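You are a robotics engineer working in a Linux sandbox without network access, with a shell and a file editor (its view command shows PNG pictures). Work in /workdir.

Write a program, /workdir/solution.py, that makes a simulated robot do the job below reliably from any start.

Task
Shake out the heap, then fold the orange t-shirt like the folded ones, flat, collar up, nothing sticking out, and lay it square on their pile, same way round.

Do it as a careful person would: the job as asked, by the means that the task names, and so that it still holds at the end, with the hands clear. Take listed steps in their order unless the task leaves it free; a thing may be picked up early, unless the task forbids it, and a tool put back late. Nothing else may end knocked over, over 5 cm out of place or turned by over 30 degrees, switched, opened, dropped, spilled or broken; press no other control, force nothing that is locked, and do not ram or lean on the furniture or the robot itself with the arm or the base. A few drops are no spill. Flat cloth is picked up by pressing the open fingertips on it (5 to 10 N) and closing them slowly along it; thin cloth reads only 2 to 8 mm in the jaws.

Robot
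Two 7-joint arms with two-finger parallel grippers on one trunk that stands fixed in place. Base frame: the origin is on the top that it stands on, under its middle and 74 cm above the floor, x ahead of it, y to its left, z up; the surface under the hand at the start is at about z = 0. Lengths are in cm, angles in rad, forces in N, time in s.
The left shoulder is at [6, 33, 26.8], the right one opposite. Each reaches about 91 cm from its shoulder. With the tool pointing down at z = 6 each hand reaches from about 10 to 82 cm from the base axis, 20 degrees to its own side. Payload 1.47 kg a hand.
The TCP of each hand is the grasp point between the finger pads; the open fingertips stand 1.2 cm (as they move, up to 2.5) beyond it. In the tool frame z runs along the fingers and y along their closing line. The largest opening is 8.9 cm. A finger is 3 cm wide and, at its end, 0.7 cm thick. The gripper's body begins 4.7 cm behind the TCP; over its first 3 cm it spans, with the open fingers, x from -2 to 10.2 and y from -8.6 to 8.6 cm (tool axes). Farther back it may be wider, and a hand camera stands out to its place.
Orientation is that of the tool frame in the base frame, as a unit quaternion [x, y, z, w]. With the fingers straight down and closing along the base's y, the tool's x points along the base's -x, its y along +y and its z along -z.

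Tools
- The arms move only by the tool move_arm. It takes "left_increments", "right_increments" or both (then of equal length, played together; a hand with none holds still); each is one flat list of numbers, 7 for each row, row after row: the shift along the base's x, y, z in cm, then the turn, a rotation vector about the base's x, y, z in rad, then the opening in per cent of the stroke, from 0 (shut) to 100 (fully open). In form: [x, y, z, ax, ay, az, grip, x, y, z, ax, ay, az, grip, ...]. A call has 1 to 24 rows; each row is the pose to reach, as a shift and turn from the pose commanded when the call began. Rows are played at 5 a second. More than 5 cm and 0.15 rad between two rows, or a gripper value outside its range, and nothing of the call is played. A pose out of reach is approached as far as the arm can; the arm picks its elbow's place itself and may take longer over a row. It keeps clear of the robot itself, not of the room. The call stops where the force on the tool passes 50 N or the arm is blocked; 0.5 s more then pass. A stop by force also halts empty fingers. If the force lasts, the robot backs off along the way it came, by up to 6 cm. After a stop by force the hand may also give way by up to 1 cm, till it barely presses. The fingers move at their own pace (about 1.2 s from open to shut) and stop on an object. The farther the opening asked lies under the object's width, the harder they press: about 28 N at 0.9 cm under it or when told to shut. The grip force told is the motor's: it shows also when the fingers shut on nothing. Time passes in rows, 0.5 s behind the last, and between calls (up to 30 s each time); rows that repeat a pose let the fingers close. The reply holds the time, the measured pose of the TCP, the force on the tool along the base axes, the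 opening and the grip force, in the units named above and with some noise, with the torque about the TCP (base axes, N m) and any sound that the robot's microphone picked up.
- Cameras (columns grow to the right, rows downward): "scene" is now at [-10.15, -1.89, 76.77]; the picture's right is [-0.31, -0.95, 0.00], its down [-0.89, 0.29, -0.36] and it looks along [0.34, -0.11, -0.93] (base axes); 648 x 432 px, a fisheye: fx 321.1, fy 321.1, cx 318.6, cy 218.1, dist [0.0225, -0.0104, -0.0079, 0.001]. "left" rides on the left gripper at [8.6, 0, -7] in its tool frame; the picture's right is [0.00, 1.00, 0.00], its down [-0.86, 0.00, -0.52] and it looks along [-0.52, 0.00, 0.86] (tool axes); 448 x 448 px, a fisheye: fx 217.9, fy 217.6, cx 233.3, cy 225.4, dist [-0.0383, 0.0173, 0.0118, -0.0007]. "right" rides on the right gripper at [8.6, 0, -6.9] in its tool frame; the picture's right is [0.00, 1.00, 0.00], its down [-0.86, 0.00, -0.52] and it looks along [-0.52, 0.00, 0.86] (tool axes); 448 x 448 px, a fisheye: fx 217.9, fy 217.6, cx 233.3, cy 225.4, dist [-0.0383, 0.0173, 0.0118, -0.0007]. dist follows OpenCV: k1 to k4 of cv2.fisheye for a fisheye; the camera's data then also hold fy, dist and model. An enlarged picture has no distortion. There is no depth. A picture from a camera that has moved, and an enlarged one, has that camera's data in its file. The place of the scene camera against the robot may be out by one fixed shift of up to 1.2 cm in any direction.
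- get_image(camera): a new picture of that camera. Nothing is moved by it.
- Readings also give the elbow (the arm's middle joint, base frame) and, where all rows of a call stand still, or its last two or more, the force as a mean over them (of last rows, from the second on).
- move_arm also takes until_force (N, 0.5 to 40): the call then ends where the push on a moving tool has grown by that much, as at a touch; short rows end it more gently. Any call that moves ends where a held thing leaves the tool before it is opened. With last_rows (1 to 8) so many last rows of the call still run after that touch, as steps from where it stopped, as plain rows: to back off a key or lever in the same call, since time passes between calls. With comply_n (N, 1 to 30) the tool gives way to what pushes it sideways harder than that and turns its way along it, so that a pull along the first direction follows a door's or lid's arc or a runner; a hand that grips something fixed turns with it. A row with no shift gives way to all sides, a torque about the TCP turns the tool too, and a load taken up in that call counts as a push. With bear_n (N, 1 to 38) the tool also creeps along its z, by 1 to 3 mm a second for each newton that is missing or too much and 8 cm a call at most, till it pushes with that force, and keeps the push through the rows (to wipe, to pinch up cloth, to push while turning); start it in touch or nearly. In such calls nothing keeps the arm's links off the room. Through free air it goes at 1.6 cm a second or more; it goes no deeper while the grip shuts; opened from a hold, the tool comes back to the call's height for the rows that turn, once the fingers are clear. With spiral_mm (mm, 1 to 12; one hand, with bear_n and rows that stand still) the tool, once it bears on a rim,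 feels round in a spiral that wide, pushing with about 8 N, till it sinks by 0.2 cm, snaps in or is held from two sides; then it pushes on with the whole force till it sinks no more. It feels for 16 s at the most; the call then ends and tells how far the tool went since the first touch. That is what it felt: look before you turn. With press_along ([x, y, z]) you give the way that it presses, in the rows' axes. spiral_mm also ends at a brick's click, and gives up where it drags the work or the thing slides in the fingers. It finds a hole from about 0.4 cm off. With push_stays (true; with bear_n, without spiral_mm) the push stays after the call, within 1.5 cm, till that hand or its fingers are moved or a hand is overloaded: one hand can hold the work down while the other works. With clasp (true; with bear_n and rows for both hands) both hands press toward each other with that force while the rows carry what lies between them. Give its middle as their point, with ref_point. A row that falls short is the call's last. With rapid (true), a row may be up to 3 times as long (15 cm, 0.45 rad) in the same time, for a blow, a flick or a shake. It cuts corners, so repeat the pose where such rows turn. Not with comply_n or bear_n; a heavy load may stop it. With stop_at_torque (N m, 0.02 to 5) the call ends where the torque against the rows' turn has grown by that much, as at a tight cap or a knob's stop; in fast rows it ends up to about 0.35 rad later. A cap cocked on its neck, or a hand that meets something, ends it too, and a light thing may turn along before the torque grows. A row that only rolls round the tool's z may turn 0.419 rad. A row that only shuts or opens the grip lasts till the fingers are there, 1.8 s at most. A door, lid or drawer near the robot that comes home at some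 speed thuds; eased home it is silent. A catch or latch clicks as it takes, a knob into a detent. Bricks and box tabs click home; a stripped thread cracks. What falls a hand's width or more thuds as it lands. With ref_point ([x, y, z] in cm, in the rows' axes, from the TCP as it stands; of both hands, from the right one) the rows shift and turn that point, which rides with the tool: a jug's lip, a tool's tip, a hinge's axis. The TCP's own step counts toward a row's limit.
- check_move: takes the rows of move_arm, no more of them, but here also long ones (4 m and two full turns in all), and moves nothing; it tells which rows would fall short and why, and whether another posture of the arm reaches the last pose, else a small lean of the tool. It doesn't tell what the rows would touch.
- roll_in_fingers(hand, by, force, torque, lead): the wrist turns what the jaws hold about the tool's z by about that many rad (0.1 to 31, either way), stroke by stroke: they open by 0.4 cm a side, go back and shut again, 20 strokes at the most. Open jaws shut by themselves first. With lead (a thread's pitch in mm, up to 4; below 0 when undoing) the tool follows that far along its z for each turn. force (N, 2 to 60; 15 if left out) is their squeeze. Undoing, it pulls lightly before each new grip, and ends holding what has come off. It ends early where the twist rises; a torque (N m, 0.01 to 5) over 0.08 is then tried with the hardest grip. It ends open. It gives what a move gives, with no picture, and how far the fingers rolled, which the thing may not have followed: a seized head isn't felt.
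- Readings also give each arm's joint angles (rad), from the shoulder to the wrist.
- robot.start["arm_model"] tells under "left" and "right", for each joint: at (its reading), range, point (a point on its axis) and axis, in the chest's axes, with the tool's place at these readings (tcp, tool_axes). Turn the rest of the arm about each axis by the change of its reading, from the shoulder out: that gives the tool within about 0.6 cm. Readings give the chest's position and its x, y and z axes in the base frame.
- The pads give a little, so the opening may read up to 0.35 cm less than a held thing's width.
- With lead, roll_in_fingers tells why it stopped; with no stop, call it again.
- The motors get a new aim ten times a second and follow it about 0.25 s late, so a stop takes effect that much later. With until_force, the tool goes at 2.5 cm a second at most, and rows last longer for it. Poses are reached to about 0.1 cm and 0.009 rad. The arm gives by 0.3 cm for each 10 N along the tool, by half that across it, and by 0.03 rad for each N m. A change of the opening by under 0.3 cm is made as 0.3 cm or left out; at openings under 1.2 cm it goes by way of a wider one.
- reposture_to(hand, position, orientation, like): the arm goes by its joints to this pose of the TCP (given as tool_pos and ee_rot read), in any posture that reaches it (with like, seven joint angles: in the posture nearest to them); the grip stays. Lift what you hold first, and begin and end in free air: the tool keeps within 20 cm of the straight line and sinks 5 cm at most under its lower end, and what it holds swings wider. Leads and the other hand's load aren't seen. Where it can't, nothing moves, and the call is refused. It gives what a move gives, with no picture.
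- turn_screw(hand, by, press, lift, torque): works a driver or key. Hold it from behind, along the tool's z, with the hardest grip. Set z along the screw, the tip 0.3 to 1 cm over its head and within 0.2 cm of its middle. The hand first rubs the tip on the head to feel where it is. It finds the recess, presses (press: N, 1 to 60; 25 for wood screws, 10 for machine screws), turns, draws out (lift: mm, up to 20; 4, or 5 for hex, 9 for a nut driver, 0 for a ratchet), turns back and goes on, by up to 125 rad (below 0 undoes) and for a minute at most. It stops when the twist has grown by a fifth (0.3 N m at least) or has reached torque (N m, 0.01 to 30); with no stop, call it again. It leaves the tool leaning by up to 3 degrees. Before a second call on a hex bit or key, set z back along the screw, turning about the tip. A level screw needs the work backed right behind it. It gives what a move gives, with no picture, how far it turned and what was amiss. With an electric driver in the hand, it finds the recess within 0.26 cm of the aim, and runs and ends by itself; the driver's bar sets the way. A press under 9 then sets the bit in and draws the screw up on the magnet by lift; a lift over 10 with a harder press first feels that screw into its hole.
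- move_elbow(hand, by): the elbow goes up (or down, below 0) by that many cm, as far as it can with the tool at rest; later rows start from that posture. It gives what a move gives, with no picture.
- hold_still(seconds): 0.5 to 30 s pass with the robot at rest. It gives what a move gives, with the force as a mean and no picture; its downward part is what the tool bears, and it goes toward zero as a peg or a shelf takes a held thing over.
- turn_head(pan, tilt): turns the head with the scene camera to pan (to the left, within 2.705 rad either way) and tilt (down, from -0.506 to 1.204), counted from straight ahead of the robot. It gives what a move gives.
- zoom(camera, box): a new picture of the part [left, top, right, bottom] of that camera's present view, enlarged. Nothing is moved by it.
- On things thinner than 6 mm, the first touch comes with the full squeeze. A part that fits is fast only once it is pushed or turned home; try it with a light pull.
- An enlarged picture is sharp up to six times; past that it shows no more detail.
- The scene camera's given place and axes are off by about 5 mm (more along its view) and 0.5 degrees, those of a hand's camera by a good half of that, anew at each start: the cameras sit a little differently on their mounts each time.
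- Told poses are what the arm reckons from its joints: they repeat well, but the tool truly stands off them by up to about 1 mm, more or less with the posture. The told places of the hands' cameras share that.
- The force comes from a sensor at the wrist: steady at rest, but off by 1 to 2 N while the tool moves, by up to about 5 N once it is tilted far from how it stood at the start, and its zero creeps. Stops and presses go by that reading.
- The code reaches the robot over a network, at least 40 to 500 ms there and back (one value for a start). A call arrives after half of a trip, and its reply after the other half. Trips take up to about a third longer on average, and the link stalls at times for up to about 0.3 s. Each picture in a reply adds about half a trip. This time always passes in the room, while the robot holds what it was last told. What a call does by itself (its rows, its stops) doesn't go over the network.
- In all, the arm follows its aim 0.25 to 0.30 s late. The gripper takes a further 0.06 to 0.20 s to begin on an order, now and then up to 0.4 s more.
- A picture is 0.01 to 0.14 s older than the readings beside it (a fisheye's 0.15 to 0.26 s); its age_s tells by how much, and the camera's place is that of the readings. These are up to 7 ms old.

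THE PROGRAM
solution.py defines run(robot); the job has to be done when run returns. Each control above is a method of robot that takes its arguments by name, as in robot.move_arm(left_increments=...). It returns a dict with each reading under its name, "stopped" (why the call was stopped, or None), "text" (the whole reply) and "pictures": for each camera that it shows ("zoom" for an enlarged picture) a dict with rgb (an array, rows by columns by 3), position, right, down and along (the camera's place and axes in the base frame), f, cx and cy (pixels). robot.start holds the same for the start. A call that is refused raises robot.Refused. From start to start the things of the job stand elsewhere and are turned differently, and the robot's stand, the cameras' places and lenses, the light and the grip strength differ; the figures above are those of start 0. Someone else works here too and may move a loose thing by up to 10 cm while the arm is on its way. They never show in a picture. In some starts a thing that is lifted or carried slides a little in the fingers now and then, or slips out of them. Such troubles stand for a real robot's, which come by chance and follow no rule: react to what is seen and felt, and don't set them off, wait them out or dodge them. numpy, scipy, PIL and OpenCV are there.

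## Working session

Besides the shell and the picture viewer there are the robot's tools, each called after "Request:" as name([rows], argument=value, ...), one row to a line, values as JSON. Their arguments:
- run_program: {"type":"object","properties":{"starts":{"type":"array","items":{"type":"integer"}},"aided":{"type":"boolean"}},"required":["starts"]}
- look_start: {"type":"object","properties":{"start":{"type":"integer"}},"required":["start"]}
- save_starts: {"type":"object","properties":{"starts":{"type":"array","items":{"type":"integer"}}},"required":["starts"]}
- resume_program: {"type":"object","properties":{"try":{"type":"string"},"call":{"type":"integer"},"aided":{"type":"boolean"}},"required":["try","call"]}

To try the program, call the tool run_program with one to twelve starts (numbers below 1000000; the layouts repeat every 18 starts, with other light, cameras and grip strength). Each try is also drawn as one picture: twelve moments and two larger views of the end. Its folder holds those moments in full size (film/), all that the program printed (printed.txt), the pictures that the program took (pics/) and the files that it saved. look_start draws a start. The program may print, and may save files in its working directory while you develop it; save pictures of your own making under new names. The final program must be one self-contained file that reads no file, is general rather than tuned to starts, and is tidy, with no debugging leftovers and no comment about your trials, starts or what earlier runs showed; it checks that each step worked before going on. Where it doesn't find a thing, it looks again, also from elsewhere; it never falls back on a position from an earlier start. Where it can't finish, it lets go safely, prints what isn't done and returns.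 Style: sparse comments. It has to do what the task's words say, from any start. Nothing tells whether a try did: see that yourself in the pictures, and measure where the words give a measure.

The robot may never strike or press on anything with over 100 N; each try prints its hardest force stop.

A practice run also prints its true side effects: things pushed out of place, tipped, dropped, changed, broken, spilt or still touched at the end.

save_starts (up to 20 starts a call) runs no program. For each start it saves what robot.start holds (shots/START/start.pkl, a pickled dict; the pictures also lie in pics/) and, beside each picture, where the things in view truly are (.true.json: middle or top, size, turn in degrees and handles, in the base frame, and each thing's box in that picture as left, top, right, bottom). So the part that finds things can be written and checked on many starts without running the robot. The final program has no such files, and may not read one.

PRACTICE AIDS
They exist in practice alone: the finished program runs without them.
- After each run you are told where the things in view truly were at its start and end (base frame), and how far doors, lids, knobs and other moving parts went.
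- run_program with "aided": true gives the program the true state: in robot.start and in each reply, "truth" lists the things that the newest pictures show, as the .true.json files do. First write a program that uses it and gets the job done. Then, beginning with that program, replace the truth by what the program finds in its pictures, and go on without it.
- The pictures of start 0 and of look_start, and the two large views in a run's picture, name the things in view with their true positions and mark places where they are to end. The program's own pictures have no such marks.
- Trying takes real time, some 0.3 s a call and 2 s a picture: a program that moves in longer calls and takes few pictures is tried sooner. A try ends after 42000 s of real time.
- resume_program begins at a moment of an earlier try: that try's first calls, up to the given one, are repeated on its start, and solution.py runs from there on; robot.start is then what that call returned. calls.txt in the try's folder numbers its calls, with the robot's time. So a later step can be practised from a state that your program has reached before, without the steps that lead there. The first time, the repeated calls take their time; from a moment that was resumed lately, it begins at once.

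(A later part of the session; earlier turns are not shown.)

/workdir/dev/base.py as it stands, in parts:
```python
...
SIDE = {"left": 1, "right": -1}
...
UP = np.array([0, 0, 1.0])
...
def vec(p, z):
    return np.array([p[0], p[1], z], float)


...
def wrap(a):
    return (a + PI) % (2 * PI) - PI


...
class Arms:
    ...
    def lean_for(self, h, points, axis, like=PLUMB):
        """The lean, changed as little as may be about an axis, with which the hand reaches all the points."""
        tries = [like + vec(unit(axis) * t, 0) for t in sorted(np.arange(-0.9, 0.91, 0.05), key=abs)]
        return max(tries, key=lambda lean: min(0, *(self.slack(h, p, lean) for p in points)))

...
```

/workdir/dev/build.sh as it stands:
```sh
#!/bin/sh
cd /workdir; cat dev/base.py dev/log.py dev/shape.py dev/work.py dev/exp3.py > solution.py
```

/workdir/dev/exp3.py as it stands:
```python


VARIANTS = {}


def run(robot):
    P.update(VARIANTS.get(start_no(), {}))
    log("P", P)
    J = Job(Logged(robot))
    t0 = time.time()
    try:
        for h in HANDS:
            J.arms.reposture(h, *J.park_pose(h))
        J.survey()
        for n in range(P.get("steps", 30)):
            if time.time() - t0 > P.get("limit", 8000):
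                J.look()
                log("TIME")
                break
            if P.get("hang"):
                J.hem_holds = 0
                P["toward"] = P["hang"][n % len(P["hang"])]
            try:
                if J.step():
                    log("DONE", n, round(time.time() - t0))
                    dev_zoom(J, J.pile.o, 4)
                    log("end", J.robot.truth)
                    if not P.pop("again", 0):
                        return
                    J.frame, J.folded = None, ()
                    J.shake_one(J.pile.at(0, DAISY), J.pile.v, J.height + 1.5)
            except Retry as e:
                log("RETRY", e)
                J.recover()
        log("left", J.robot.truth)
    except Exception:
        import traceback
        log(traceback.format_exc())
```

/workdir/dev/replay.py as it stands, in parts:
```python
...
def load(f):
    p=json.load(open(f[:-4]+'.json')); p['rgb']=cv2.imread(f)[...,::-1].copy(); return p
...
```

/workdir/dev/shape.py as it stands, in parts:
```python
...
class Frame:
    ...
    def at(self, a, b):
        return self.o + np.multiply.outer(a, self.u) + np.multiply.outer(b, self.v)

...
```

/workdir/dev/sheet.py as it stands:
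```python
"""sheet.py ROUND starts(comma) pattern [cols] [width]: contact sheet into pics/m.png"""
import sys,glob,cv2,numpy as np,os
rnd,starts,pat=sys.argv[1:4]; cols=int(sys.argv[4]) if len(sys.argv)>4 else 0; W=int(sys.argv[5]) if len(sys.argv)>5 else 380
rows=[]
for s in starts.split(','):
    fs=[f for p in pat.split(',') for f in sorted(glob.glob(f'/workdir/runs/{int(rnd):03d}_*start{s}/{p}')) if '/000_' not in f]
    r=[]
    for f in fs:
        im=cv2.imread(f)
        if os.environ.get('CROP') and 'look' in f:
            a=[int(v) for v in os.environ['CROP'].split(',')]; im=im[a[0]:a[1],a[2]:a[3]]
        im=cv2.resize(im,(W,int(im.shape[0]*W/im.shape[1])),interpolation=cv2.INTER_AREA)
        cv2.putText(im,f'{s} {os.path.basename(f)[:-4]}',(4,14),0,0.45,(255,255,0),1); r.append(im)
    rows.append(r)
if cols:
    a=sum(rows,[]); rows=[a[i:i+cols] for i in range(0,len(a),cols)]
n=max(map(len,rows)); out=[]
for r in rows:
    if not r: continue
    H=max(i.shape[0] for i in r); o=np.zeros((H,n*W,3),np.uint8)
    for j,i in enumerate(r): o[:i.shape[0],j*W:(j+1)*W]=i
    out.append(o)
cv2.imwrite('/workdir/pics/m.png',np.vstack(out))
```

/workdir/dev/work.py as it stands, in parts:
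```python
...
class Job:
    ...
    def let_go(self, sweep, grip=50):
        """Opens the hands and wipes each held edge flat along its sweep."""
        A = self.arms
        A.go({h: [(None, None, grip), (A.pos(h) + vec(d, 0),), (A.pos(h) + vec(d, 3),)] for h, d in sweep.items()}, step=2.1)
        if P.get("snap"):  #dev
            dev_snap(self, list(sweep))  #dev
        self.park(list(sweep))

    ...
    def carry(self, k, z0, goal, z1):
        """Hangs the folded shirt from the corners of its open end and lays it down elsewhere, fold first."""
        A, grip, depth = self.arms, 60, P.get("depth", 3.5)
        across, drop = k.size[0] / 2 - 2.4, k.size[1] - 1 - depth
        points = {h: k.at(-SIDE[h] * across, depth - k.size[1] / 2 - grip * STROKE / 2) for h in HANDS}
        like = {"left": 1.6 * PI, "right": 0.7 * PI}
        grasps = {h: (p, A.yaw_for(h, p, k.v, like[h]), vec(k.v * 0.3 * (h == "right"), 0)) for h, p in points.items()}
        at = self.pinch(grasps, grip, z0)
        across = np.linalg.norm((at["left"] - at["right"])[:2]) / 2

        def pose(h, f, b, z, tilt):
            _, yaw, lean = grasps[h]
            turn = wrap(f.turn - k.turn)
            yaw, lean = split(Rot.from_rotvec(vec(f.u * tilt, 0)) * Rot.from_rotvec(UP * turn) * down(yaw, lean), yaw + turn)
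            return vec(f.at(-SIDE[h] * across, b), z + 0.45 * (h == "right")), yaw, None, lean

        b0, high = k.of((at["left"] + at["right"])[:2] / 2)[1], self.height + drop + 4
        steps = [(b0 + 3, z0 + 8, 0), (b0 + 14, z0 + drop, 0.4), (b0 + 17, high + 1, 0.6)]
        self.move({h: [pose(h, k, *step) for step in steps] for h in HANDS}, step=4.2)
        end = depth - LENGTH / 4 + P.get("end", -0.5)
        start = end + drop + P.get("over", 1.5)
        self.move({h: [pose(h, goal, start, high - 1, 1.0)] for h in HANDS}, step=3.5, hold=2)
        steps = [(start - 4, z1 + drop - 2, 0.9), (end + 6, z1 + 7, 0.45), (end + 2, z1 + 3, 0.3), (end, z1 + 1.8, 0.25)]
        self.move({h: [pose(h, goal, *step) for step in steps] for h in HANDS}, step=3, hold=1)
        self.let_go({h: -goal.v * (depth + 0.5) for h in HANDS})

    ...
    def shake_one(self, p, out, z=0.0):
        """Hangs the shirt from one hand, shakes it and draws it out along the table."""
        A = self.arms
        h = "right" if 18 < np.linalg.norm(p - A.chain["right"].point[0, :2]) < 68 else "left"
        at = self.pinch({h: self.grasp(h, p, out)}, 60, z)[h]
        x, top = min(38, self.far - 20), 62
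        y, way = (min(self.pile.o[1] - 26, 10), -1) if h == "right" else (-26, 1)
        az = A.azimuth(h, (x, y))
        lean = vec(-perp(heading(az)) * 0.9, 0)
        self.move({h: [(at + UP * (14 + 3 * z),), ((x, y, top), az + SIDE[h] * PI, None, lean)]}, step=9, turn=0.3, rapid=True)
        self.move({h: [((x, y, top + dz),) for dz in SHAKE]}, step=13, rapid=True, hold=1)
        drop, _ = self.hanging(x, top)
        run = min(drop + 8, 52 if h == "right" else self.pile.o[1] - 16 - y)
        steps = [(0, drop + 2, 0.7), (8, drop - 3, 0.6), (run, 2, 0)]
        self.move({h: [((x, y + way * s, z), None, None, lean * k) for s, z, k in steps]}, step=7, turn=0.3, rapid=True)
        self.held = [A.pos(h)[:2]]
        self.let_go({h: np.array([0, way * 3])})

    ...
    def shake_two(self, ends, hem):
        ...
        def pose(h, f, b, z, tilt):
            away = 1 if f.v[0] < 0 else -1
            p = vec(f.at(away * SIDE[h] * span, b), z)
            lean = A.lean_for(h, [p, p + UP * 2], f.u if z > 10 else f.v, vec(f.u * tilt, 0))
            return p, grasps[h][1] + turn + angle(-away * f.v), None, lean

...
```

```bash
cd /workdir/dev; python - <<'E'
s=open('work.py').read()
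s=s.replace('''        x, top = min(38, self.far - 20), 62
        y, way = (min(self.pile.o[1] - 26, 10), -1) if h == "right" else (-26, 1)
''','''        x, y, top = min(38, self.far - 20), min(self.pile.o[1] - 26, 10), 62
''')
s=s.replace('''        run = min(drop + 8, 52 if h == "right" else self.pile.o[1] - 16 - y)
''','''        run = min(drop + 8, 52 if h == "right" else y + 28)
''').replace("((x, y + way * s, z), None, None, lean * k)","((x, y - s, z), None, None, lean * k)").replace("self.let_go({h: np.array([0, way * 3])})","self.let_go({h: np.array([0, -3])})")
s=s.replace('''            _, yaw, lean = grasps[h]
            turn = wrap(f.turn - k.turn)
''','''            _, yaw, lean = grasps[h]
            turn, tilt = wrap(f.turn - k.turn), tilt * (1 if f.o[1] > 15 else 0.6)
''').replace("(b0 + 14, z0 + drop, 0.4), (b0 + 17, high + 1, 0.6)]","(b0 + 14, z0 + drop, 0.7), (b0 + 17, high + 1, 1.0)]")
open('work.py','w').write(s)
E
./build.sh; for a in "1 61" "4 56" "10 61" "0 66"; do set -- $a; python fake2.py $1 $2 2>&1 | tail -3; echo "## $a"; grep -E "==|REACH|RETRY" /tmp/dry_start$1/log.txt | sed -E 's/ t=.*(REACH.*)/ \1/' | grep -B1 -E "REACH|RETRY" | grep -v "^--" | cut -c1-150 | head -20; done
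```

```text
## 1 61
== hem True [ 53. -24.]
#30 let_go:move_arm REACH right row 4 err 2.3 q [ 1.5 -0.5  0.   3.1 -0.1  1.3 -0.4]
== one pile
#116 park:move_arm REACH left row 8 err 54.8 q [-0.2  2.   0.  -0.  -1.5  3.1 -1.8]
== side [ 9. -2.] 1
#117 pinch:move_arm REACH left row 7 err 9.7 q [ 1.1  1.5  0.  -0.  -0.1  1.7  1. ]
#118 pinch:move_arm REACH left row 3 err 37.7 q [ 1.1  1.9  0.  -0.  -0.1  2.   1. ]
#119 pinch:move_arm REACH left row 3 err 41.9 q [ 1.1  2.   0.  -0.  -0.1  2.1  1. ]
#120 move:move_arm REACH left row 12 err 46.6 q [ 0.9  2.   0.  -0.  -0.2  2.7  0.6]
#121 let_go:move_arm REACH left row 5 err 48.2 q [ 0.9  2.   0.  -0.  -0.3  2.8  0.5]
#122 park:move_arm REACH left row 6 err 54.8 q [-0.2  2.   0.  -0.  -1.5  3.1 -1.8]
== side [ 9. -2.] -1
#123 pinch:move_arm REACH left row 7 err 50.7 q [ 1.   2.   0.  -0.  -1.   3.1 -0.3]
#124 pinch:move_arm REACH left row 3 err 49.2 q [ 0.7  2.   0.  -0.   1.1  3.1  1.6]
#125 pinch:move_arm REACH left row 3 err 49.2 q [ 0.7  2.   0.  -0.   1.1  3.1  1.6]
#126 move:move_arm REACH left row 12 err 46.0 q [ 1.   2.   0.  -0.   0.8  3.   1.7]
#127 let_go:move_arm REACH left row 5 err 45.3 q [ 1.1  2.   0.  -0.   0.8  3.   1.7]
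#128 park:move_arm REACH left row 6 err 55.2 q [-0.6  2.   0.  -0.   1.4  3.1  0.9]
== half
#129 pinch:move_arm REACH left row 5 err 42.7 q [ 0.6  1.9  0.  -0.  -0.   2.6  2. ]
## 4 56
== hem True [ 48. -24.]
#30 let_go:move_arm REACH right row 4 err 2.2 q [ 1.5 -0.5  0.   3.1 -0.1  1.3 -0.4]
== half
#133 let_go:move_arm REACH right row 6 err 2.1 q [ 1.4 -0.6  0.   3.1  0.   0.7  3. ]
#134 park:move_arm REACH right row 1 err 2.1 q [ 1.4 -0.9  0.   2.9  0.   1.1  3. ]
== tow
#162 move:move_arm REACH right row 14 err 0.9 q [ 0.7 -0.5  0.   3.1 -0.   0.5  1.3]
## 10 61
== hem True [ 53. -24.]
#30 let_go:move_arm REACH right row 4 err 1.6 q [ 1.5 -0.5  0.   3.1  0.1  1.3 -0.3]
== one pile
#116 park:move_arm REACH left row 8 err 54.8 q [-0.2  2.   0.  -0.  -1.5  3.1 -1.8]
== side [ 9. -2.] 1
#117 pinch:move_arm REACH left row 7 err 9.6 q [ 1.1  1.5  0.  -0.  -0.1  1.7  1. ]
#118 pinch:move_arm REACH left row 3 err 38.0 q [ 1.1  1.9  0.  -0.  -0.1  2.   1. ]
#119 pinch:move_arm REACH left row 3 err 39.9 q [ 1.1  2.   0.  -0.  -0.1  2.   1. ]
#120 move:move_arm REACH left row 12 err 46.6 q [ 0.9  2.   0.  -0.  -0.2  2.7  0.6]
#121 let_go:move_arm REACH left row 5 err 48.2 q [ 0.9  2.   0.  -0.  -0.3  2.8  0.5]
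#122 park:move_arm REACH left row 6 err 54.8 q [-0.2  2.   0.  -0.  -1.5  3.1 -1.8]
== side [ 9. -2.] -1
#123 pinch:move_arm REACH left row 7 err 50.7 q [ 1.   2.   0.  -0.  -1.   3.1 -0.3]
#124 pinch:move_arm REACH left row 3 err 49.2 q [ 0.7  2.   0.  -0.   1.1  3.1  1.6]
#125 pinch:move_arm REACH left row 3 err 49.2 q [ 0.7  2.   0.  -0.   1.1  3.1  1.6]
#126 move:move_arm REACH left row 12 err 46.0 q [ 1.   2.   0.  -0.   0.8  3.   1.7]
#127 let_go:move_arm REACH left row 5 err 45.3 q [ 1.1  2.   0.  -0.   0.8  3.   1.7]
#128 park:move_arm REACH left row 6 err 55.2 q [-0.6  2.   0.  -0.   1.4  3.1  0.9]
== half
#129 pinch:move_arm REACH left row 5 err 42.3 q [ 0.6  1.9  0.  -0.  -0.   2.6  2. ]
## 0 66
== hem True [58. 10.]
#20 let_go:move_arm REACH left row 2 err 0.6 q [ 1.2 -0.4  0.   3.1 -0.2  1.  -0.2]
== hem True [ 58. -24.]
#30 let_go:move_arm REACH right row 4 err 2.4 q [ 1.2 -0.6  0.   3.1 -0.3  1.3  2.5]
== one pile
#116 park:move_arm REACH left row 8 err 54.8 q [-0.2  2.   0.  -0.  -1.5  3.1 -1.8]
== side [14. -2.] 1
#117 pinch:move_arm REACH left row 8 err 12.8 q [ 1.1  1.6  0.  -0.  -0.3  1.7  1. ]
#118 pinch:move_arm REACH left row 3 err 45.3 q [ 1.1  2.   0.  -0.  -0.3  2.1  0.9]
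#119 pinch:move_arm REACH left row 3 err 45.3 q [ 1.1  2.   0.  -0.  -0.3  2.1  0.9]
#120 move:move_arm REACH left row 12 err 48.4 q [ 0.9  2.   0.  -0.  -0.4  2.6  0.4]
#121 let_go:move_arm REACH left row 5 err 50.1 q [ 0.9  2.   0.  -0.  -0.5  2.7  0.3]
#122 park:move_arm REACH left row 7 err 54.8 q [-0.2  2.   0.  -0.  -1.5  3.1 -1.8]
== side [14. -2.] -1
#123 pinch:move_arm REACH left row 6 err 51.6 q [ 1.1  2.   0.  -0.  -1.1  3.1 -0.2]
#124 pinch:move_arm REACH left row 3 err 50.0 q [ 1.   2.   0.  -0.  -0.6  3.1  0.3]
#125 pinch:move_arm REACH left row 3 err 50.0 q [ 1.   2.   0.  -0.  -0.6  3.1  0.3]
#126 move:move_arm REACH left row 12 err 48.4 q [ 1.1  2.   0.  -0.   0.   3.1  1. ]
#127 let_go:move_arm REACH left row 5 err 48.3 q [ 1.2  2.   0.  -0.   0.   3.1  1.1]
#128 park:move_arm REACH left row 5 err 55.2 q [-0.6  2.   0.  -0.   1.4  3.1  1. ]
```

```bash
cd /workdir/dev; python - <<'E'
s=open('work.py').read()
s=s.replace('52 if h == "right" else y + 28)','52 if h == "right" else y + 20)')
s=s.replace('''            lean = A.lean_for(h, [p, p + UP * 2], f.u if z > 10 else f.v, vec(f.u * tilt, 0))
''','''            lean = A.lean_for(h, [p, p + vec(-3 * f.v, 2)], f.u if z > 10 else f.v, vec(f.u * tilt, 0))
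''')
open('work.py','w').write(s)
E
./build.sh; for a in "1 61" "4 56" "10 61" "0 66"; do set -- $a; python fake2.py $1 $2 2>&1 | tail -3; echo "## $a"; grep -E "==|REACH|RETRY" /tmp/dry_start$1/log.txt | sed -E 's/ t=.*(REACH.*)/ \1/' | grep -B1 -E "REACH|RETRY" | grep -v "^--" | cut -c1-150 | head -12; done; for k in 0 2 3 5 7 8 9 11 12 13 14 15 16 17; do python fake.py $k 2>&1 | tail -1; grep -m3 -E "^match|^pile|Error" /tmp/dry_start$k/log.txt | cut -c1-120 | tail -2 | head -1; done
```

```text
## 1 61
== hem True [ 53. -24.]
#30 let_go:move_arm REACH right row 4 err 2.3 q [ 1.5 -0.5  0.   3.1 -0.1  1.3 -0.4]
== half
#133 let_go:move_arm REACH right row 6 err 2.1 q [ 1.4 -0.6  0.   3.1  0.   0.7  3. ]
#134 park:move_arm REACH right row 1 err 2.1 q [ 1.4 -0.9  0.   2.9  0.   1.1  3. ]
## 4 56
== hem True [ 48. -24.]
#30 let_go:move_arm REACH right row 4 err 2.2 q [ 1.5 -0.5  0.   3.1 -0.1  1.3 -0.4]
== half
#133 let_go:move_arm REACH right row 6 err 2.1 q [ 1.4 -0.6  0.   3.1  0.   0.7  3. ]
#134 park:move_arm REACH right row 1 err 2.1 q [ 1.4 -0.9  0.   2.9  0.   1.1  3. ]
== tow
#162 move:move_arm REACH right row 14 err 0.9 q [ 0.7 -0.5  0.   3.1 -0.   0.5  1.3]
## 10 61
== hem True [ 53. -24.]
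#30 let_go:move_arm REACH right row 4 err 1.6 q [ 1.5 -0.5  0.   3.1  0.1  1.3 -0.3]
== half
#133 let_go:move_arm REACH right row 6 err 2.1 q [ 1.4 -0.6  0.   3.1  0.   0.7  3. ]
#134 park:move_arm REACH right row 1 err 2.1 q [ 1.4 -0.9  0.   2.9  0.   1.1  3. ]
== carry
#171 move:move_arm REACH left row 12 err 1.9 q [-0.5 -0.7  0.   3.1  0.3  0.5  0.8]
#172 let_go:move_arm REACH left row 4 err 5.3 q [-0.6 -1.1  0.   3.1  0.2  0.9  0.8]
## 0 66
== hem True [58. 10.]
#20 let_go:move_arm REACH left row 2 err 0.6 q [ 1.2 -0.4  0.   3.1 -0.2  1.  -0.2]
match () [57.5 -3.4] 3.15 hem 0 off 0.0 over 0.0 sleeve 24.9 ease 0.0
match () [63.2 -3.9] 3.1 hem 0 off 0.0 over 0.0 sleeve 25.0 ease 0.0
match () [62.8 -2.4] 3.13 hem 0 off 0.0 over 0.0 sleeve 24.9 ease 0.0
match () [61.  -2.2] 3.15 hem 0 off 0.0 over 0.0 sleeve 24.9 ease 0.0
match () [62.4 -2. ] 3.23 hem 0 off 0.0 over 0.0 sleeve 25.0 ease 0.0
match () [58.2 -7.8] 3.07 hem 0 off 0.0 over 0.0 sleeve 24.8 ease 0.0
match () [61.7 -6.2] 3.08 hem 0 off 0.0 over 0.0 sleeve 25.0 ease 0.0
match () [63.4 -5. ] 3.13 hem 0 off 0.0 over 0.0 sleeve 25.1 ease 0.0
match () [62.3 -1.6] 3.17 hem 0 off 0.0 over 0.0 sleeve 25.0 ease 0.0
match () [61.5 -6.1] 3.08 hem 0 off 0.0 over 0.0 sleeve 25.1 ease 0.0
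match () [60.1 -1.7] 3.27 hem 0 off 0.0 over 0.0 sleeve 24.9 ease 0.0
match () [61.3 -2.6] 3.14 hem 0 off 0.0 over 0.0 sleeve 24.9 ease 0.0
match () [56.2 -4.2] 2.99 hem 0 off 0.0 over 0.0 sleeve 25.0 ease 0.0
Still running in the background as job /tmp/bash_jobs.1000/f8cd6590d3a3 (pid 4544).
```

```bash
kill -- -$(cat /tmp/bash_jobs.1000/f8cd6590d3a3/pid) 2>/dev/null; cd /workdir/dev; python - <<'E'
s=open('work.py').read()
s=s.replace('''            return vec(f.at(-SIDE[h] * across, b), z + 0.45 * (h == "right")), yaw, None, lean
''','''            p = vec(f.at(-SIDE[h] * across, b), z + 0.45 * (h == "right"))
            return p, yaw, None, A.lean_for(h, [p, p - vec(4 * f.v, 0)], f.u, lean)
''')
open('work.py','w').write(s)
E
./build.sh; for a in "10 61" "6 65" "4 56"; do set -- $a; timeout 100 python fake2.py $1 $2 2>&1 | tail -3; echo "## $a"; grep -E "==|REACH|RETRY" /tmp/dry_start$1/log.txt | sed -E 's/ t=.*(REACH.*)/ \1/' | grep -B1 -E "REACH|RETRY" | grep -v "^--" | cut -c1-150 | head -12; done; python - <<'E'
import json
for k in range(18):
    t=json.load(open(f'/workdir/shots/{k}/pics/000_scene.true.json'))['things']; print(k,t[1]['centre'],t[1]['yaw'],t[0]['neck'],t[0]['lies_open'])
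E
```

```text
## 10 61
== hem True [ 53. -24.]
#30 let_go:move_arm REACH right row 4 err 1.6 q [ 1.5 -0.5  0.   3.1  0.1  1.3 -0.3]
== half
#133 let_go:move_arm REACH right row 6 err 2.1 q [ 1.4 -0.6  0.   3.1  0.   0.7  3. ]
#134 park:move_arm REACH right row 1 err 2.1 q [ 1.4 -0.9  0.   2.9  0.   1.1  3. ]
    bare = self.pile_mask & view.seen & ~view.cloth & ~morph(view.robot, cv2.MORPH_DILATE, 2)
           ^^^^^^^^^^^^^^
AttributeError: 'Job' object has no attribute 'pile_mask'
## 6 65
## 4 56
== hem True [ 48. -24.]
#30 let_go:move_arm REACH right row 4 err 2.2 q [ 1.5 -0.5  0.   3.1 -0.1  1.3 -0.4]
== half
#133 let_go:move_arm REACH right row 6 err 2.1 q [ 1.4 -0.6  0.   3.1  0.   0.7  3. ]
#134 park:move_arm REACH right row 1 err 2.1 q [ 1.4 -0.9  0.   2.9  0.   1.1  3. ]
== tow
#162 move:move_arm REACH right row 14 err 0.9 q [ 0.7 -0.5  0.   3.1 -0.   0.5  1.3]
0 [45.2, 37.6, 3.1] 78.0 [9.3, -4.2, 0.2] 1.0
1 [42.8, 39.5, 3.1] 87.0 [27.3, -17.4, 0.1] 0.17
2 [43.9, 39.9, 3.1] 76.0 [15.0, -1.9, 0.2] 1.0
3 [46.5, 38.9, 3.1] 80.0 [14.7, -2.0, 0.2] 1.0
4 [37.2, 43.6, 3.1] 89.0 [22.3, -12.4, 0.1] 0.17
5 [47.3, 39.7, 3.1] 93.0 [12.9, -2.6, 0.2] 1.0
6 [46.7, 29.1, 3.1] 93.0 [32.3, -27.4, 0.1] 0.17
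7 [45.3, 38.7, 3.1] 100.0 [14.4, -6.6, 0.2] 1.0
8 [42.0, 38.6, 3.1] 90.0 [10.2, -4.3, 0.2] 1.0
9 [46.0, 38.7, 3.1] 73.0 [13.6, -3.5, 0.2] 1.0
10 [39.2, 34.9, 3.1] 87.0 [44.7, -31.6, 0.1] 0.16
11 [47.6, 37.0, 3.1] 89.0 [15.1, -4.7, 0.2] 1.0
12 [46.7, 37.0, 3.1] 89.0 [14.1, -3.3, 0.2] 1.0
13 [46.6, 39.8, 3.1] 83.0 [13.4, -3.3, 0.2] 1.0
14 [44.8, 39.6, 3.1] 76.0 [12.3, -8.0, 0.2] 1.0
15 [47.0, 37.6, 3.1] 98.0 [13.0, -2.8, 0.2] 1.0
16 [42.9, 41.7, 3.1] 91.0 [8.6, 3.3, 0.2] 1.0
17 [45.6, 33.0, 3.1] 93.0 [15.4, -10.2, 0.2] 1.0
```

```bash
cd /workdir/dev; python - <<'E'
s=open('exp3.py').read()
s=s.replace("VARIANTS = {}","""VARIANTS = {
    19: {}, 22: {}, 24: dict(two=0.01), 82: dict(two=0.1), 91: dict(dip=0),
    80: dict(hang=[True, False, False, True], limit=7500), 88: dict(hang=[False, True, True, False], dip=0, lay_z=0.7, lay_sweep=4.5, two=0.1, limit=7500),
    72: dict(undo=1, again=1), 89: dict(two=0.01, again=1), 86: dict(snap=1, again=1), 81: dict(two=0.1, again=1, radius=19), 87: dict(undo=1, two=0.1, depth=3, tow_depth=3),
}""")
open('exp3.py','w').write(s)
E
./build.sh; cp ../solution.py solution_r12.py; timeout 200 python fake.py 72; tail -3 /tmp/dry_start72/log.txt | cut -c1-200
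```

```text
#279 let_go:move_arm t=361.4 (+1.8, real 0/47) | l [24.8, -2.9, 6.6] F[0, 0, 0] o4.44 g0 j3=0.0 | r [53.7, 3.9, 6.6] F[0, 0, 0] o4.44 g0 j3=0.0 
#280 park:move_arm t=363.4 (+2.0, real 0/47) | l [29.0, 46.0, 30.5] F[0, 0, 0] o4.44 g0 j3=0.0 | r [29.0, -46.0, 30.5] F[0, 0, 0] o4.44 g0 j3=0.0 
left [{'name': 'orange t-shirt', 'centre': [31.7, -3.8, 0.2], 'corners': [[19.4, -31.5, 0.3], [57.9, -21.7, 0.3], [57.4, 14.8, 0.2], [18.6, 23.4, 0.3]], 'top_z': 0.7, 'own_corners': [[57.4, 14.8, 0.2]
```

Request:
run_program(starts=[19,22,24,82,91,80,88,72,89,86,81,87], aided=true)

```text
start 19: the program ran to its end; ended at 238 s after 107 calls; force stops 0; side effects: none; picture: runs/012_start19/film.png
truly, at the start (base frame, cm): orange t-shirt middle [35.2, -22.9, 3.5], its own corners (two of the hem, then the upper outer ends) [[43.3, -23.4, 0.2], [35.4, -25.4, 0.2], [33.5, -13.2, 0.1], [41.2, -30.3, 0.4]], the middle of its top edge [27.3, -17.4, 0.1], 17% lying open; folded orange t-shirt middle [42.8, 39.5, 3.1], turned 87.0 degrees; folded orange t-shirt middle [42.0, 40.6, 1.0], turned 84.0 degrees
truly, at the end (base frame, cm): orange t-shirt middle [41.7, 2.5, 0.8], its own corners (two of the hem, then the upper outer ends) [[24.4, 22.4, 1.2], [21.8, -10.9, 0.2], [49.3, -22.9, 0.4], [46.6, 23.0, 1.5]], the middle of its top edge [38.3, -0.9, 0.9], 62% lying open; folded orange t-shirt middle [42.8, 39.5, 3.1], turned 87.0 degrees; folded orange t-shirt middle [42.0, 40.6, 1.0], turned 84.0 degrees

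start 22: the program ran to its end; ended at 241 s after 119 calls; force stops 0; side effects: none; picture: runs/012_start22/film.png
truly, at the start (base frame, cm): orange t-shirt middle [30.2, -17.8, 3.5], its own corners (two of the hem, then the upper outer ends) [[38.3, -18.4, 0.2], [30.4, -20.3, 0.2], [28.5, -8.2, 0.1], [36.2, -25.3, 0.4]], the middle of its top edge [22.3, -12.4, 0.1], 17% lying open; folded orange t-shirt middle [37.2, 43.6, 3.1], turned 89.0 degrees; folded orange t-shirt middle [36.2, 44.5, 1.0], turned 86.0 degrees
truly, at the end (base frame, cm): orange t-shirt middle [40.6, -4.7, 0.9], its own corners (two of the hem, then the upper outer ends) [[31.5, 8.4, 0.2], [45.6, 23.1, 0.2], [18.0, -4.1, 1.1], [43.0, -17.0, 0.6]], the middle of its top edge [38.4, -24.3, 0.2], 55% lying open; folded orange t-shirt middle [37.2, 43.6, 3.1], turned 89.0 degrees; folded orange t-shirt middle [36.2, 44.5, 1.0], turned 86.0 degrees

start 24: the program ran to its end; ended at 265 s after 126 calls; force stops 0; side effects: none; picture: runs/012_start24/film.png
truly, at the start (base frame, cm): orange t-shirt middle [40.2, -32.9, 3.5], its own corners (two of the hem, then the upper outer ends) [[48.3, -33.4, 0.2], [40.4, -35.4, 0.2], [38.5, -23.2, 0.1], [46.2, -40.3, 0.4]], the middle of its top edge [32.3, -27.4, 0.1], 17% lying open; folded orange t-shirt middle [46.7, 29.0, 3.1], turned 93.0 degrees; folded orange t-shirt middle [45.6, 29.6, 1.0], turned 90.0 degrees
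truly, at the end (base frame, cm): orange t-shirt middle [40.3, -1.5, 0.6], its own corners (two of the hem, then the upper outer ends) [[63.0, 3.0, 2.1], [65.6, -12.7, 1.7], [30.6, -26.0, 0.7], [30.1, 4.5, 1.8]], the middle of its top edge [18.2, -1.1, 0.5], 75% lying open; folded orange t-shirt middle [45.9, 31.5, 3.1], turned 99.0 degrees; folded orange t-shirt middle [45.2, 31.3, 1.0], turned 92.0 degrees

start 82: the program ran to its end; ended at 345 s after 173 calls; force stops 3, the hardest at 76 N; side effects: none; picture: runs/012_start82/film.png
truly, at the start (base frame, cm): orange t-shirt middle [36.8, -26.2, 3.5], its own corners (two of the hem, then the upper outer ends) [[28.7, -25.6, 0.2], [36.6, -23.7, 0.2], [38.4, -35.8, 0.1], [30.8, -18.8, 0.4]], the middle of its top edge [44.7, -31.6, 0.1], 16% lying open; folded orange t-shirt middle [39.2, 34.9, 3.1], turned 87.0 degrees; folded orange t-shirt middle [38.3, 36.0, 1.0], turned 85.0 degrees
truly, at the end (base frame, cm): orange t-shirt middle [33.3, -4.5, 0.7], its own corners (two of the hem, then the upper outer ends) [[7.8, -18.1, 0.2], [8.7, 1.9, 1.7], [43.4, 4.5, 1.6], [46.0, -18.1, 1.5]], the middle of its top edge [54.9, -2.7, 0.3], 67% lying open; folded orange t-shirt middle [39.2, 34.9, 3.1], turned 87.0 degrees; folded orange t-shirt middle [38.3, 36.0, 1.0], turned 85.0 degrees

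start 91: the program ran to its end; ended at 239 s after 118 calls; force stops 0; side effects: none; picture: runs/012_start91/film.png
truly, at the start (base frame, cm): orange t-shirt middle [35.2, -22.9, 3.5], its own corners (two of the hem, then the upper outer ends) [[43.3, -23.4, 0.2], [35.4, -25.4, 0.2], [33.5, -13.2, 0.1], [41.2, -30.3, 0.4]], the middle of its top edge [27.3, -17.4, 0.1], 17% lying open; folded orange t-shirt middle [42.8, 39.5, 3.1], turned 87.0 degrees; folded orange t-shirt middle [42.0, 40.6, 1.0], turned 84.0 degrees
truly, at the end (base frame, cm): orange t-shirt middle [34.0, -2.2, 0.7], its own corners (two of the hem, then the upper outer ends) [[8.8, -17.4, 0.2], [9.4, 6.2, 1.9], [47.2, 8.2, 3.2], [45.6, -16.7, 0.1]], the middle of its top edge [55.4, 1.1, 0.5], 74% lying open; folded orange t-shirt middle [42.8, 39.5, 3.1], turned 87.0 degrees; folded orange t-shirt middle [42.0, 40.6, 1.0], turned 84.0 degrees

start 80: the program ran to its end; ended at 257 s after 116 calls; force stops 0; side effects: none; picture: runs/012_start80/film.png
truly, at the start (base frame, cm): orange t-shirt middle [32.5, -5.9, 0.2], its own corners (two of the hem, then the upper outer ends) [[59.8, 10.3, 0.2], [57.0, -26.1, 0.3], [17.8, -32.4, 0.3], [21.9, 22.4, 0.3]], the middle of its top edge [10.2, -4.3, 0.2], 100% lying open; folded orange t-shirt middle [42.0, 38.6, 3.1], turned 90.0 degrees; folded orange t-shirt middle [41.1, 39.5, 1.0], turned 87.0 degrees
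truly, at the end (base frame, cm): orange t-shirt middle [34.7, -3.0, 0.4], its own corners (two of the hem, then the upper outer ends) [[59.8, 14.1, 1.1], [60.0, -19.6, 1.0], [24.1, -27.4, 0.8], [21.7, 22.9, 0.5]], the middle of its top edge [12.4, -3.5, 0.2], 98% lying open; folded orange t-shirt middle [42.0, 38.6, 3.1], turned 90.0 degrees; folded orange t-shirt middle [41.1, 39.5, 1.0], turned 87.0 degrees

start 88: the program ran to its end; ended at 249 s after 131 calls; force stops 0; side effects: none; picture: runs/012_start88/film.png
truly, at the start (base frame, cm): orange t-shirt middle [30.7, -0.2, 0.2], its own corners (two of the hem, then the upper outer ends) [[59.2, 13.8, 0.2], [53.5, -22.2, 0.3], [13.9, -25.3, 0.3], [22.4, 28.9, 0.3]], the middle of its top edge [8.6, 3.3, 0.2], 100% lying open; folded orange t-shirt middle [42.9, 41.7, 3.1], turned 91.0 degrees; folded orange t-shirt middle [41.9, 42.4, 1.0], turned 89.0 degrees
truly, at the end (base frame, cm): orange t-shirt middle [44.2, -6.8, 0.7], its own corners (two of the hem, then the upper outer ends) [[18.9, 8.4, 0.2], [26.5, -24.9, 0.2], [51.5, -30.0, 0.2], [57.1, 17.0, 1.2]], the middle of its top edge [50.1, -3.7, 0.2], 73% lying open; folded orange t-shirt middle [42.9, 41.7, 3.1], turned 91.0 degrees; folded orange t-shirt middle [41.9, 42.4, 1.0], turned 89.0 degrees

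start 72: the program ran to its end; ended at 232 s after 117 calls; force stops 0; side effects: none; picture: runs/012_start72/film.png
truly, at the start (base frame, cm): orange t-shirt middle [31.7, -3.8, 0.2], its own corners (two of the hem, then the upper outer ends) [[57.4, 14.8, 0.2], [57.9, -21.7, 0.3], [19.4, -31.5, 0.3], [18.6, 23.4, 0.3]], the middle of its top edge [9.3, -4.2, 0.2], 100% lying open; folded orange t-shirt middle [45.2, 37.6, 3.1], turned 78.0 degrees; folded orange t-shirt middle [44.5, 39.0, 1.0], turned 75.0 degrees
truly, at the end (base frame, cm): orange t-shirt middle [37.9, -4.6, 0.4], its own corners (two of the hem, then the upper outer ends) [[63.4, 11.7, 1.9], [62.5, -22.3, 1.8], [22.4, -21.9, 1.5], [24.6, 17.6, 1.8]], the middle of its top edge [16.6, -4.7, 0.8], 93% lying open; folded orange t-shirt middle [46.6, 37.4, 3.1], turned 79.0 degrees; folded orange t-shirt middle [45.1, 38.9, 1.0], turned 75.0 degrees

start 89: the program ran to its end; ended at 261 s after 128 calls; force stops 0; side effects: none; picture: runs/012_start89/film.png
truly, at the start (base frame, cm): orange t-shirt middle [37.8, -8.9, 0.2], its own corners (two of the hem, then the upper outer ends) [[62.6, 10.9, 0.2], [64.8, -25.5, 0.3], [26.8, -37.0, 0.3], [23.5, 17.8, 0.3]], the middle of its top edge [15.4, -10.2, 0.2], 100% lying open; folded orange t-shirt middle [45.6, 33.0, 3.1], turned 93.0 degrees; folded orange t-shirt middle [44.5, 33.5, 1.0], turned 90.0 degrees
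truly, at the end (base frame, cm): orange t-shirt middle [39.6, -2.3, 0.4], its own corners (two of the hem, then the upper outer ends) [[16.3, -18.5, 0.6], [14.9, 15.0, 0.6], [52.1, 15.6, 0.1], [51.1, -19.3, 0.1]], the middle of its top edge [61.6, -3.4, 0.2], 91% lying open; folded orange t-shirt middle [44.3, 37.3, 3.1], turned 101.0 degrees; folded orange t-shirt middle [43.5, 36.0, 1.0], turned 95.0 degrees

start 86: the program ran to its end; ended at 211 s after 111 calls; force stops 0; side effects: none; picture: runs/012_start86/film.png
truly, at the start (base frame, cm): orange t-shirt middle [34.5, -5.1, 0.2], its own corners (two of the hem, then the upper outer ends) [[57.9, 16.3, 0.2], [62.6, -19.9, 0.3], [25.4, -34.0, 0.3], [18.4, 20.5, 0.3]], the middle of its top edge [12.3, -8.0, 0.2], 100% lying open; folded orange t-shirt middle [44.8, 39.6, 3.1], turned 76.0 degrees; folded orange t-shirt middle [44.0, 40.9, 1.0], turned 73.0 degrees
truly, at the end (base frame, cm): orange t-shirt middle [37.9, -1.9, 0.4], its own corners (two of the hem, then the upper outer ends) [[13.4, -17.0, 0.1], [15.2, 14.9, 0.1], [52.0, 23.4, 0.2], [50.3, -20.7, 0.1]], the middle of its top edge [59.5, -3.2, 0.3], 91% lying open; folded orange t-shirt middle [44.8, 39.6, 3.1], turned 76.0 degrees; folded orange t-shirt middle [44.0, 40.9, 1.0], turned 73.0 degrees

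start 81: the program ran to its end; ended at 216 s after 116 calls; force stops 0; side effects: none; picture: runs/012_start81/film.png
truly, at the start (base frame, cm): orange t-shirt middle [36.0, -4.8, 0.2], its own corners (two of the hem, then the upper outer ends) [[63.0, 11.9, 0.2], [60.9, -24.5, 0.3], [21.7, -31.4, 0.3], [24.9, 23.4, 0.3]], the middle of its top edge [13.6, -3.5, 0.2], 100% lying open; folded orange t-shirt middle [46.0, 38.7, 3.1], turned 73.0 degrees; folded orange t-shirt middle [45.3, 39.8, 1.0], turned 71.0 degrees
truly, at the end (base frame, cm): orange t-shirt middle [40.3, -2.1, 0.8], its own corners (two of the hem, then the upper outer ends) [[25.9, -20.9, 1.1], [12.7, 6.6, 0.4], [37.6, 18.0, 1.3], [57.1, -21.7, 2.5]], the middle of its top edge [59.1, 4.9, 0.2], 78% lying open; folded orange t-shirt middle [46.0, 38.7, 3.1], turned 73.0 degrees; folded orange t-shirt middle [45.3, 39.8, 1.0], turned 71.0 degrees

start 87: the program ran to its end; ended at 256 s after 136 calls; force stops 0; side effects: none; picture: runs/012_start87/film.png
truly, at the start (base frame, cm): orange t-shirt middle [35.4, -2.7, 0.2], its own corners (two of the hem, then the upper outer ends) [[61.3, 15.6, 0.2], [61.5, -20.8, 0.3], [22.8, -30.2, 0.3], [22.6, 24.7, 0.3]], the middle of its top edge [13.0, -2.8, 0.2], 100% lying open; folded orange t-shirt middle [47.0, 37.6, 3.1], turned 98.0 degrees; folded orange t-shirt middle [45.6, 37.6, 1.0], turned 95.0 degrees
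truly, at the end (base frame, cm): orange t-shirt middle [45.1, -2.5, 0.6], its own corners (two of the hem, then the upper outer ends) [[22.9, -17.7, 0.2], [23.9, 15.0, 0.8], [53.7, 23.2, 0.4], [54.5, -29.5, 1.4]], the middle of its top edge [45.9, -3.5, 0.6], 70% lying open; folded orange t-shirt middle [46.7, 38.0, 3.1], turned 99.0 degrees; folded orange t-shirt middle [45.5, 37.7, 1.0], turned 96.0 degrees
```

```bash
cd /workdir; for s in 19 22 24 82 91; do echo "## $s"; grep -E "^(match|hanging|span|RETRY|packet|on pile|DONE|TIME|pile|Traceback|.*Error)" runs/012_start$s/log.txt | cut -c1-130; done
```

```text
## 19
pile [42.96446575 39.89459777] 84.72949844401592 [20.60360757 22.88376832] 3.6635929642228113 shift [-0.41457724 -0.58097161] tabl
match () [ 66.7 -44.2] 2.97 hem 0 off 0.2 over 0.16 sleeve 25.2 ease 0.0
hanging 54.6 pale 0.069
match () [ 44.9 -58.2] 2.33 hem 0 off 0.46 over 0.0 sleeve 25.0 ease 0.0
hanging 30.7 pale 0.0
span 37.8 hem False
match () [ 60.1 -25.1] 1.62 hem 0 off 0.34 over 7.56 sleeve 24.6 ease 0.0
hanging 30.2 pale 0.0
span 53.5 hem False
match () [68.5 14.1] 3.84 hem 0 off 0.05 over 0.0 sleeve 19.7 ease 0.0
hanging 44.2 pale 0.039
span 34.1 hem False
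match () [62.2 -6.8] 3.16 hem 0 off 0.27 over 19.52 sleeve 15.0 ease 0.2
hanging 49.1 pale 0.0
span 27.6 hem True
match () [ 40.3 -36. ] 1.65 hem 0 off 0.56 over 15.72 sleeve 25.2 ease 0.4
hanging 48.5 pale 0.0
span 28.6 hem True
match () [ 18.6 -16.7] 0.68 hem 0 off 0.42 over 16.56 sleeve 15.0 ease 0.6
hanging 28.0 pale 0.0
span 40.4 hem False
TIME
## 22
pile [37.25607563 44.02416918] 86.56921269555443 [20.77321503 22.69149314] 4.109904200168269 shift [-1.21969918  0.47734853] table
match () [ 59.  -42.3] 2.86 hem 0 off 0.24 over 0.12 sleeve 25.2 ease 0.0
hanging 54.4 pale 0.028
match () [  7.1 -50.7] 0.39 hem 1.5 off 0.28 over 1.12 sleeve 23.3 ease 0.0
hanging 33.3 pale 0.0
span 41.0 hem False
match () [37.8 20.3] 4.8 hem 3 off 0.33 over 0.0 sleeve 15.9 ease 0.0
hanging 48.6 pale 0.0
span 29.0 hem True
match () [61.1 -4.6] 3.18 hem 0 off 0.28 over 1.48 sleeve 19.7 ease 0.0
hanging 49.5 pale 0.0
span 31.2 hem True
match () [60.9 -3.6] 3.12 hem 0 off 0.01 over 0.0 sleeve 21.0 ease 0.2
match (1,) [62.6 -1. ] 3.1 hem 0 off 0.1 over 0.16 sleeve 22.7 ease 1
match (1, -1) [62.6 -0.5] 3.15 hem 0 off 0.05 over 2.6 sleeve 25.1 ease 1
packet [46.2 -1. ] -3.15 [24.  19.2] bulge 0.4 dent 0.7 spot [0.9 2.1]
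match (1, -1) [76.9  2.2] 3.2 hem 0 off 0.4 over 20.2 sleeve 25.1 ease 1
match (1,) [78.6  2.2] 3.2 hem 1.5 off 0.26 over 0.0 sleeve 15.0 ease 1
hanging 38.9 pale 0.039
match () [ 47.9 -53.7] 2.38 hem 0 off 0.32 over 1.84 sleeve 25.2 ease 0.4
hanging 28.6 pale 0.0
span 45.8 hem False
TIME
## 24
pile [46.82689916 29.1072223 ] 90.10423071313951 [20.62293055 22.7699978 ] 3.2774142409998284 shift [-1.95568512 -0.83168865] tabl
match () [ 24.2 -29.4] 5.36 hem 3 off 0.29 over 0.0 sleeve 15.0 ease 0.0
hanging 53.8 pale 0.144
match () [ 23.7 -66.2] 1.56 hem 0 off 0.42 over 0.0 sleeve 19.0 ease 0.0
hanging 37.0 pale 0.0
span 43.6 hem False
pile [45.63671225 30.84987473] 98.92851878230994 [20.66190363 22.86329969] 3.1512081704263126 shift [-2.01677764 -0.88659804] tabl
match () [48.7 20.2] 4.77 hem 0 off 0.13 over 8.52 sleeve 17.6 ease 0.0
hanging 50.8 pale 0.0
span 29.8 hem True
match () [66.5 -7.1] 3.11 hem 0 off 0.26 over 1.12 sleeve 18.9 ease 0.0
hanging 49.0 pale 0.0
span 30.8 hem True
match () [67.2 -6.9] 3.11 hem 0 off 0.2 over 0.0 sleeve 18.7 ease 0.2
hanging 29.3 pale 0.0
span 42.3 hem False
match () [71.5 -5.9] 3.14 hem 0 off 0.28 over 82.2 sleeve 18.6 ease 0.4
hanging 48.1 pale 0.0
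span 32.1 hem True
match () [65.5 -6.7] 3.14 hem 0 off 0.02 over 0.0 sleeve 23.1 ease 0.6
pile [46.12237894 31.43126624] 95.81861037342911 [20.58669885 22.76642118] 3.199968548729407 shift [-2.03907893 -0.98416411] table
TIME
## 82
pile [39.09715229 35.31091629] 85.21055040098946 [20.56863046 22.82542372] 3.775565861587042 shift [-1.41618426  0.05118889] table
match () [ 60.6 -54. ] 2.72 hem 0 off 0.29 over 1.24 sleeve 24.8 ease 0.0
hanging 42.6 pale 0.087
match () [ 63.4 -27.4] 3.11 hem 0 off 0.48 over 0.0 sleeve 15.0 ease 0.0
hanging 43.9 pale 0.0
span 39.7 hem False
match () [61.8 -9. ] 3.12 hem 0 off 0.12 over 30.64 sleeve 16.3 ease 0.0
hanging 46.6 pale 0.1
span 31.9 hem True
match () [ 6.3 -2.3] -0.06 hem 1.5 off 0.02 over 0.0 sleeve 17.4 ease 0.0
hanging 43.9 pale 0.082
span 31.9 hem True
match () [ 5.6 -1.5] -0.06 hem 3 off 0.04 over 0.0 sleeve 19.2 ease 0.2
hanging 42.7 pale 0.144
span 43.3 hem False
match () [20.1 -1.8] -0.08 hem 0 off 0.28 over 0.12 sleeve 21.7 ease 0.4
hanging 46.9 pale 0.106
span 32.2 hem True
match () [ 6.  -2.5] -0.03 hem 3 off 0.0 over 0.0 sleeve 19.2 ease 0.6
RETRY a hand did not get there
match () [ 5.9 -2.5] -0.04 hem 3 off 0.0 over 0.0 sleeve 19.2 ease 0.6
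match (-1,) [ 5.5 -2.6] -0.04 hem 1.5 off 0.21 over 1.32 sleeve 16.4 ease 1
RETRY a hand did not get there
match (-1,) [ 5.4 -2.7] -0.03 hem 1.5 off 0.21 over 0.72 sleeve 16.5 ease 1
RETRY a hand did not get there
match (-1,) [ 5.5 -2.6] -0.04 hem 1.5 off 0.21 over 1.0 sleeve 16.3 ease 1
RETRY a hand did not get there
match (-1,) [ 5.5 -2.5] -0.04 hem 1.5 off 0.21 over 1.32 sleeve 16.4 ease 1
RETRY a hand did not get there
match (-1,) [ 5.4 -2.7] -0.03 hem 1.5 off 0.21 over 0.72 sleeve 16.4 ease 1
RETRY a hand did not get there
match (-1,) [ 5.5 -2.5] -0.04 hem 1.5 off 0.21 over 1.24 sleeve 16.3 ease 1
RETRY a hand did not get there
match (-1,) [ 5.5 -2.6] -0.03 hem 1.5 off 0.21 over 0.72 sleeve 16.3 ease 1
RETRY a hand did not get there
match (-1,) [ 5.5 -2.6] -0.04 hem 1.5 off 0.21 over 1.32 sleeve 16.4 ease 1
RETRY a hand did not get there
match (-1,) [ 5.4 -2.6] -0.03 hem 1.5 off 0.21 over 0.48 sleeve 16.4 ease 1
RETRY a hand did not get there
TIME
## 91
pile [43.23055173 39.81208033] 84.41596104781291 [20.53895985 22.75160591] 4.153399303307036 shift [ 0.70521379 -1.57704888] table
match () [ 66.6 -45.5] 2.94 hem 1.5 off 0.21 over 0.12 sleeve 25.2 ease 0.0
hanging 54.4 pale 0.093
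match () [ 25.4 -61.2] 1.64 hem 0 off 0.26 over 0.84 sleeve 19.3 ease 0.0
hanging 38.3 pale 0.0
span 41.3 hem False
match () [49.3 20.3] 4.75 hem 3 off 0.29 over 6.72 sleeve 25.2 ease 0.0
hanging 40.7 pale 0.159
span 39.9 hem False
match () [43.9 22.4] 4.6 hem 0 off 0.49 over 14.28 sleeve 25.2 ease 0.0
hanging 47.4 pale 0.061
span 32.2 hem True
match () [ 5.7 -2.3] 0.07 hem 3 off 0.22 over 1.64 sleeve 15.0 ease 0.2
hanging 44.5 pale 0.072
span 32.2 hem True
match () [ 6.9 -2.6] 0.01 hem 3 off 0.03 over 1.24 sleeve 15.0 ease 0.4
hanging 43.2 pale 0.119
span 43.8 hem False
match () [21.3 -6.7] 0.09 hem 0 off 0.22 over 0.6 sleeve 21.8 ease 0.6
hanging 45.1 pale 0.097
span 31.1 hem True
match () [ 8.1 -1.9] 0.01 hem 1.5 off 0.05 over 0.0 sleeve 18.3 ease 0.8
TIME
```

```bash
cd /workdir; CROP=0,380,60,560 python dev/sheet.py 12 19,22,24,91,82 'look*.png' 8 290
```

```text
(no output)
```

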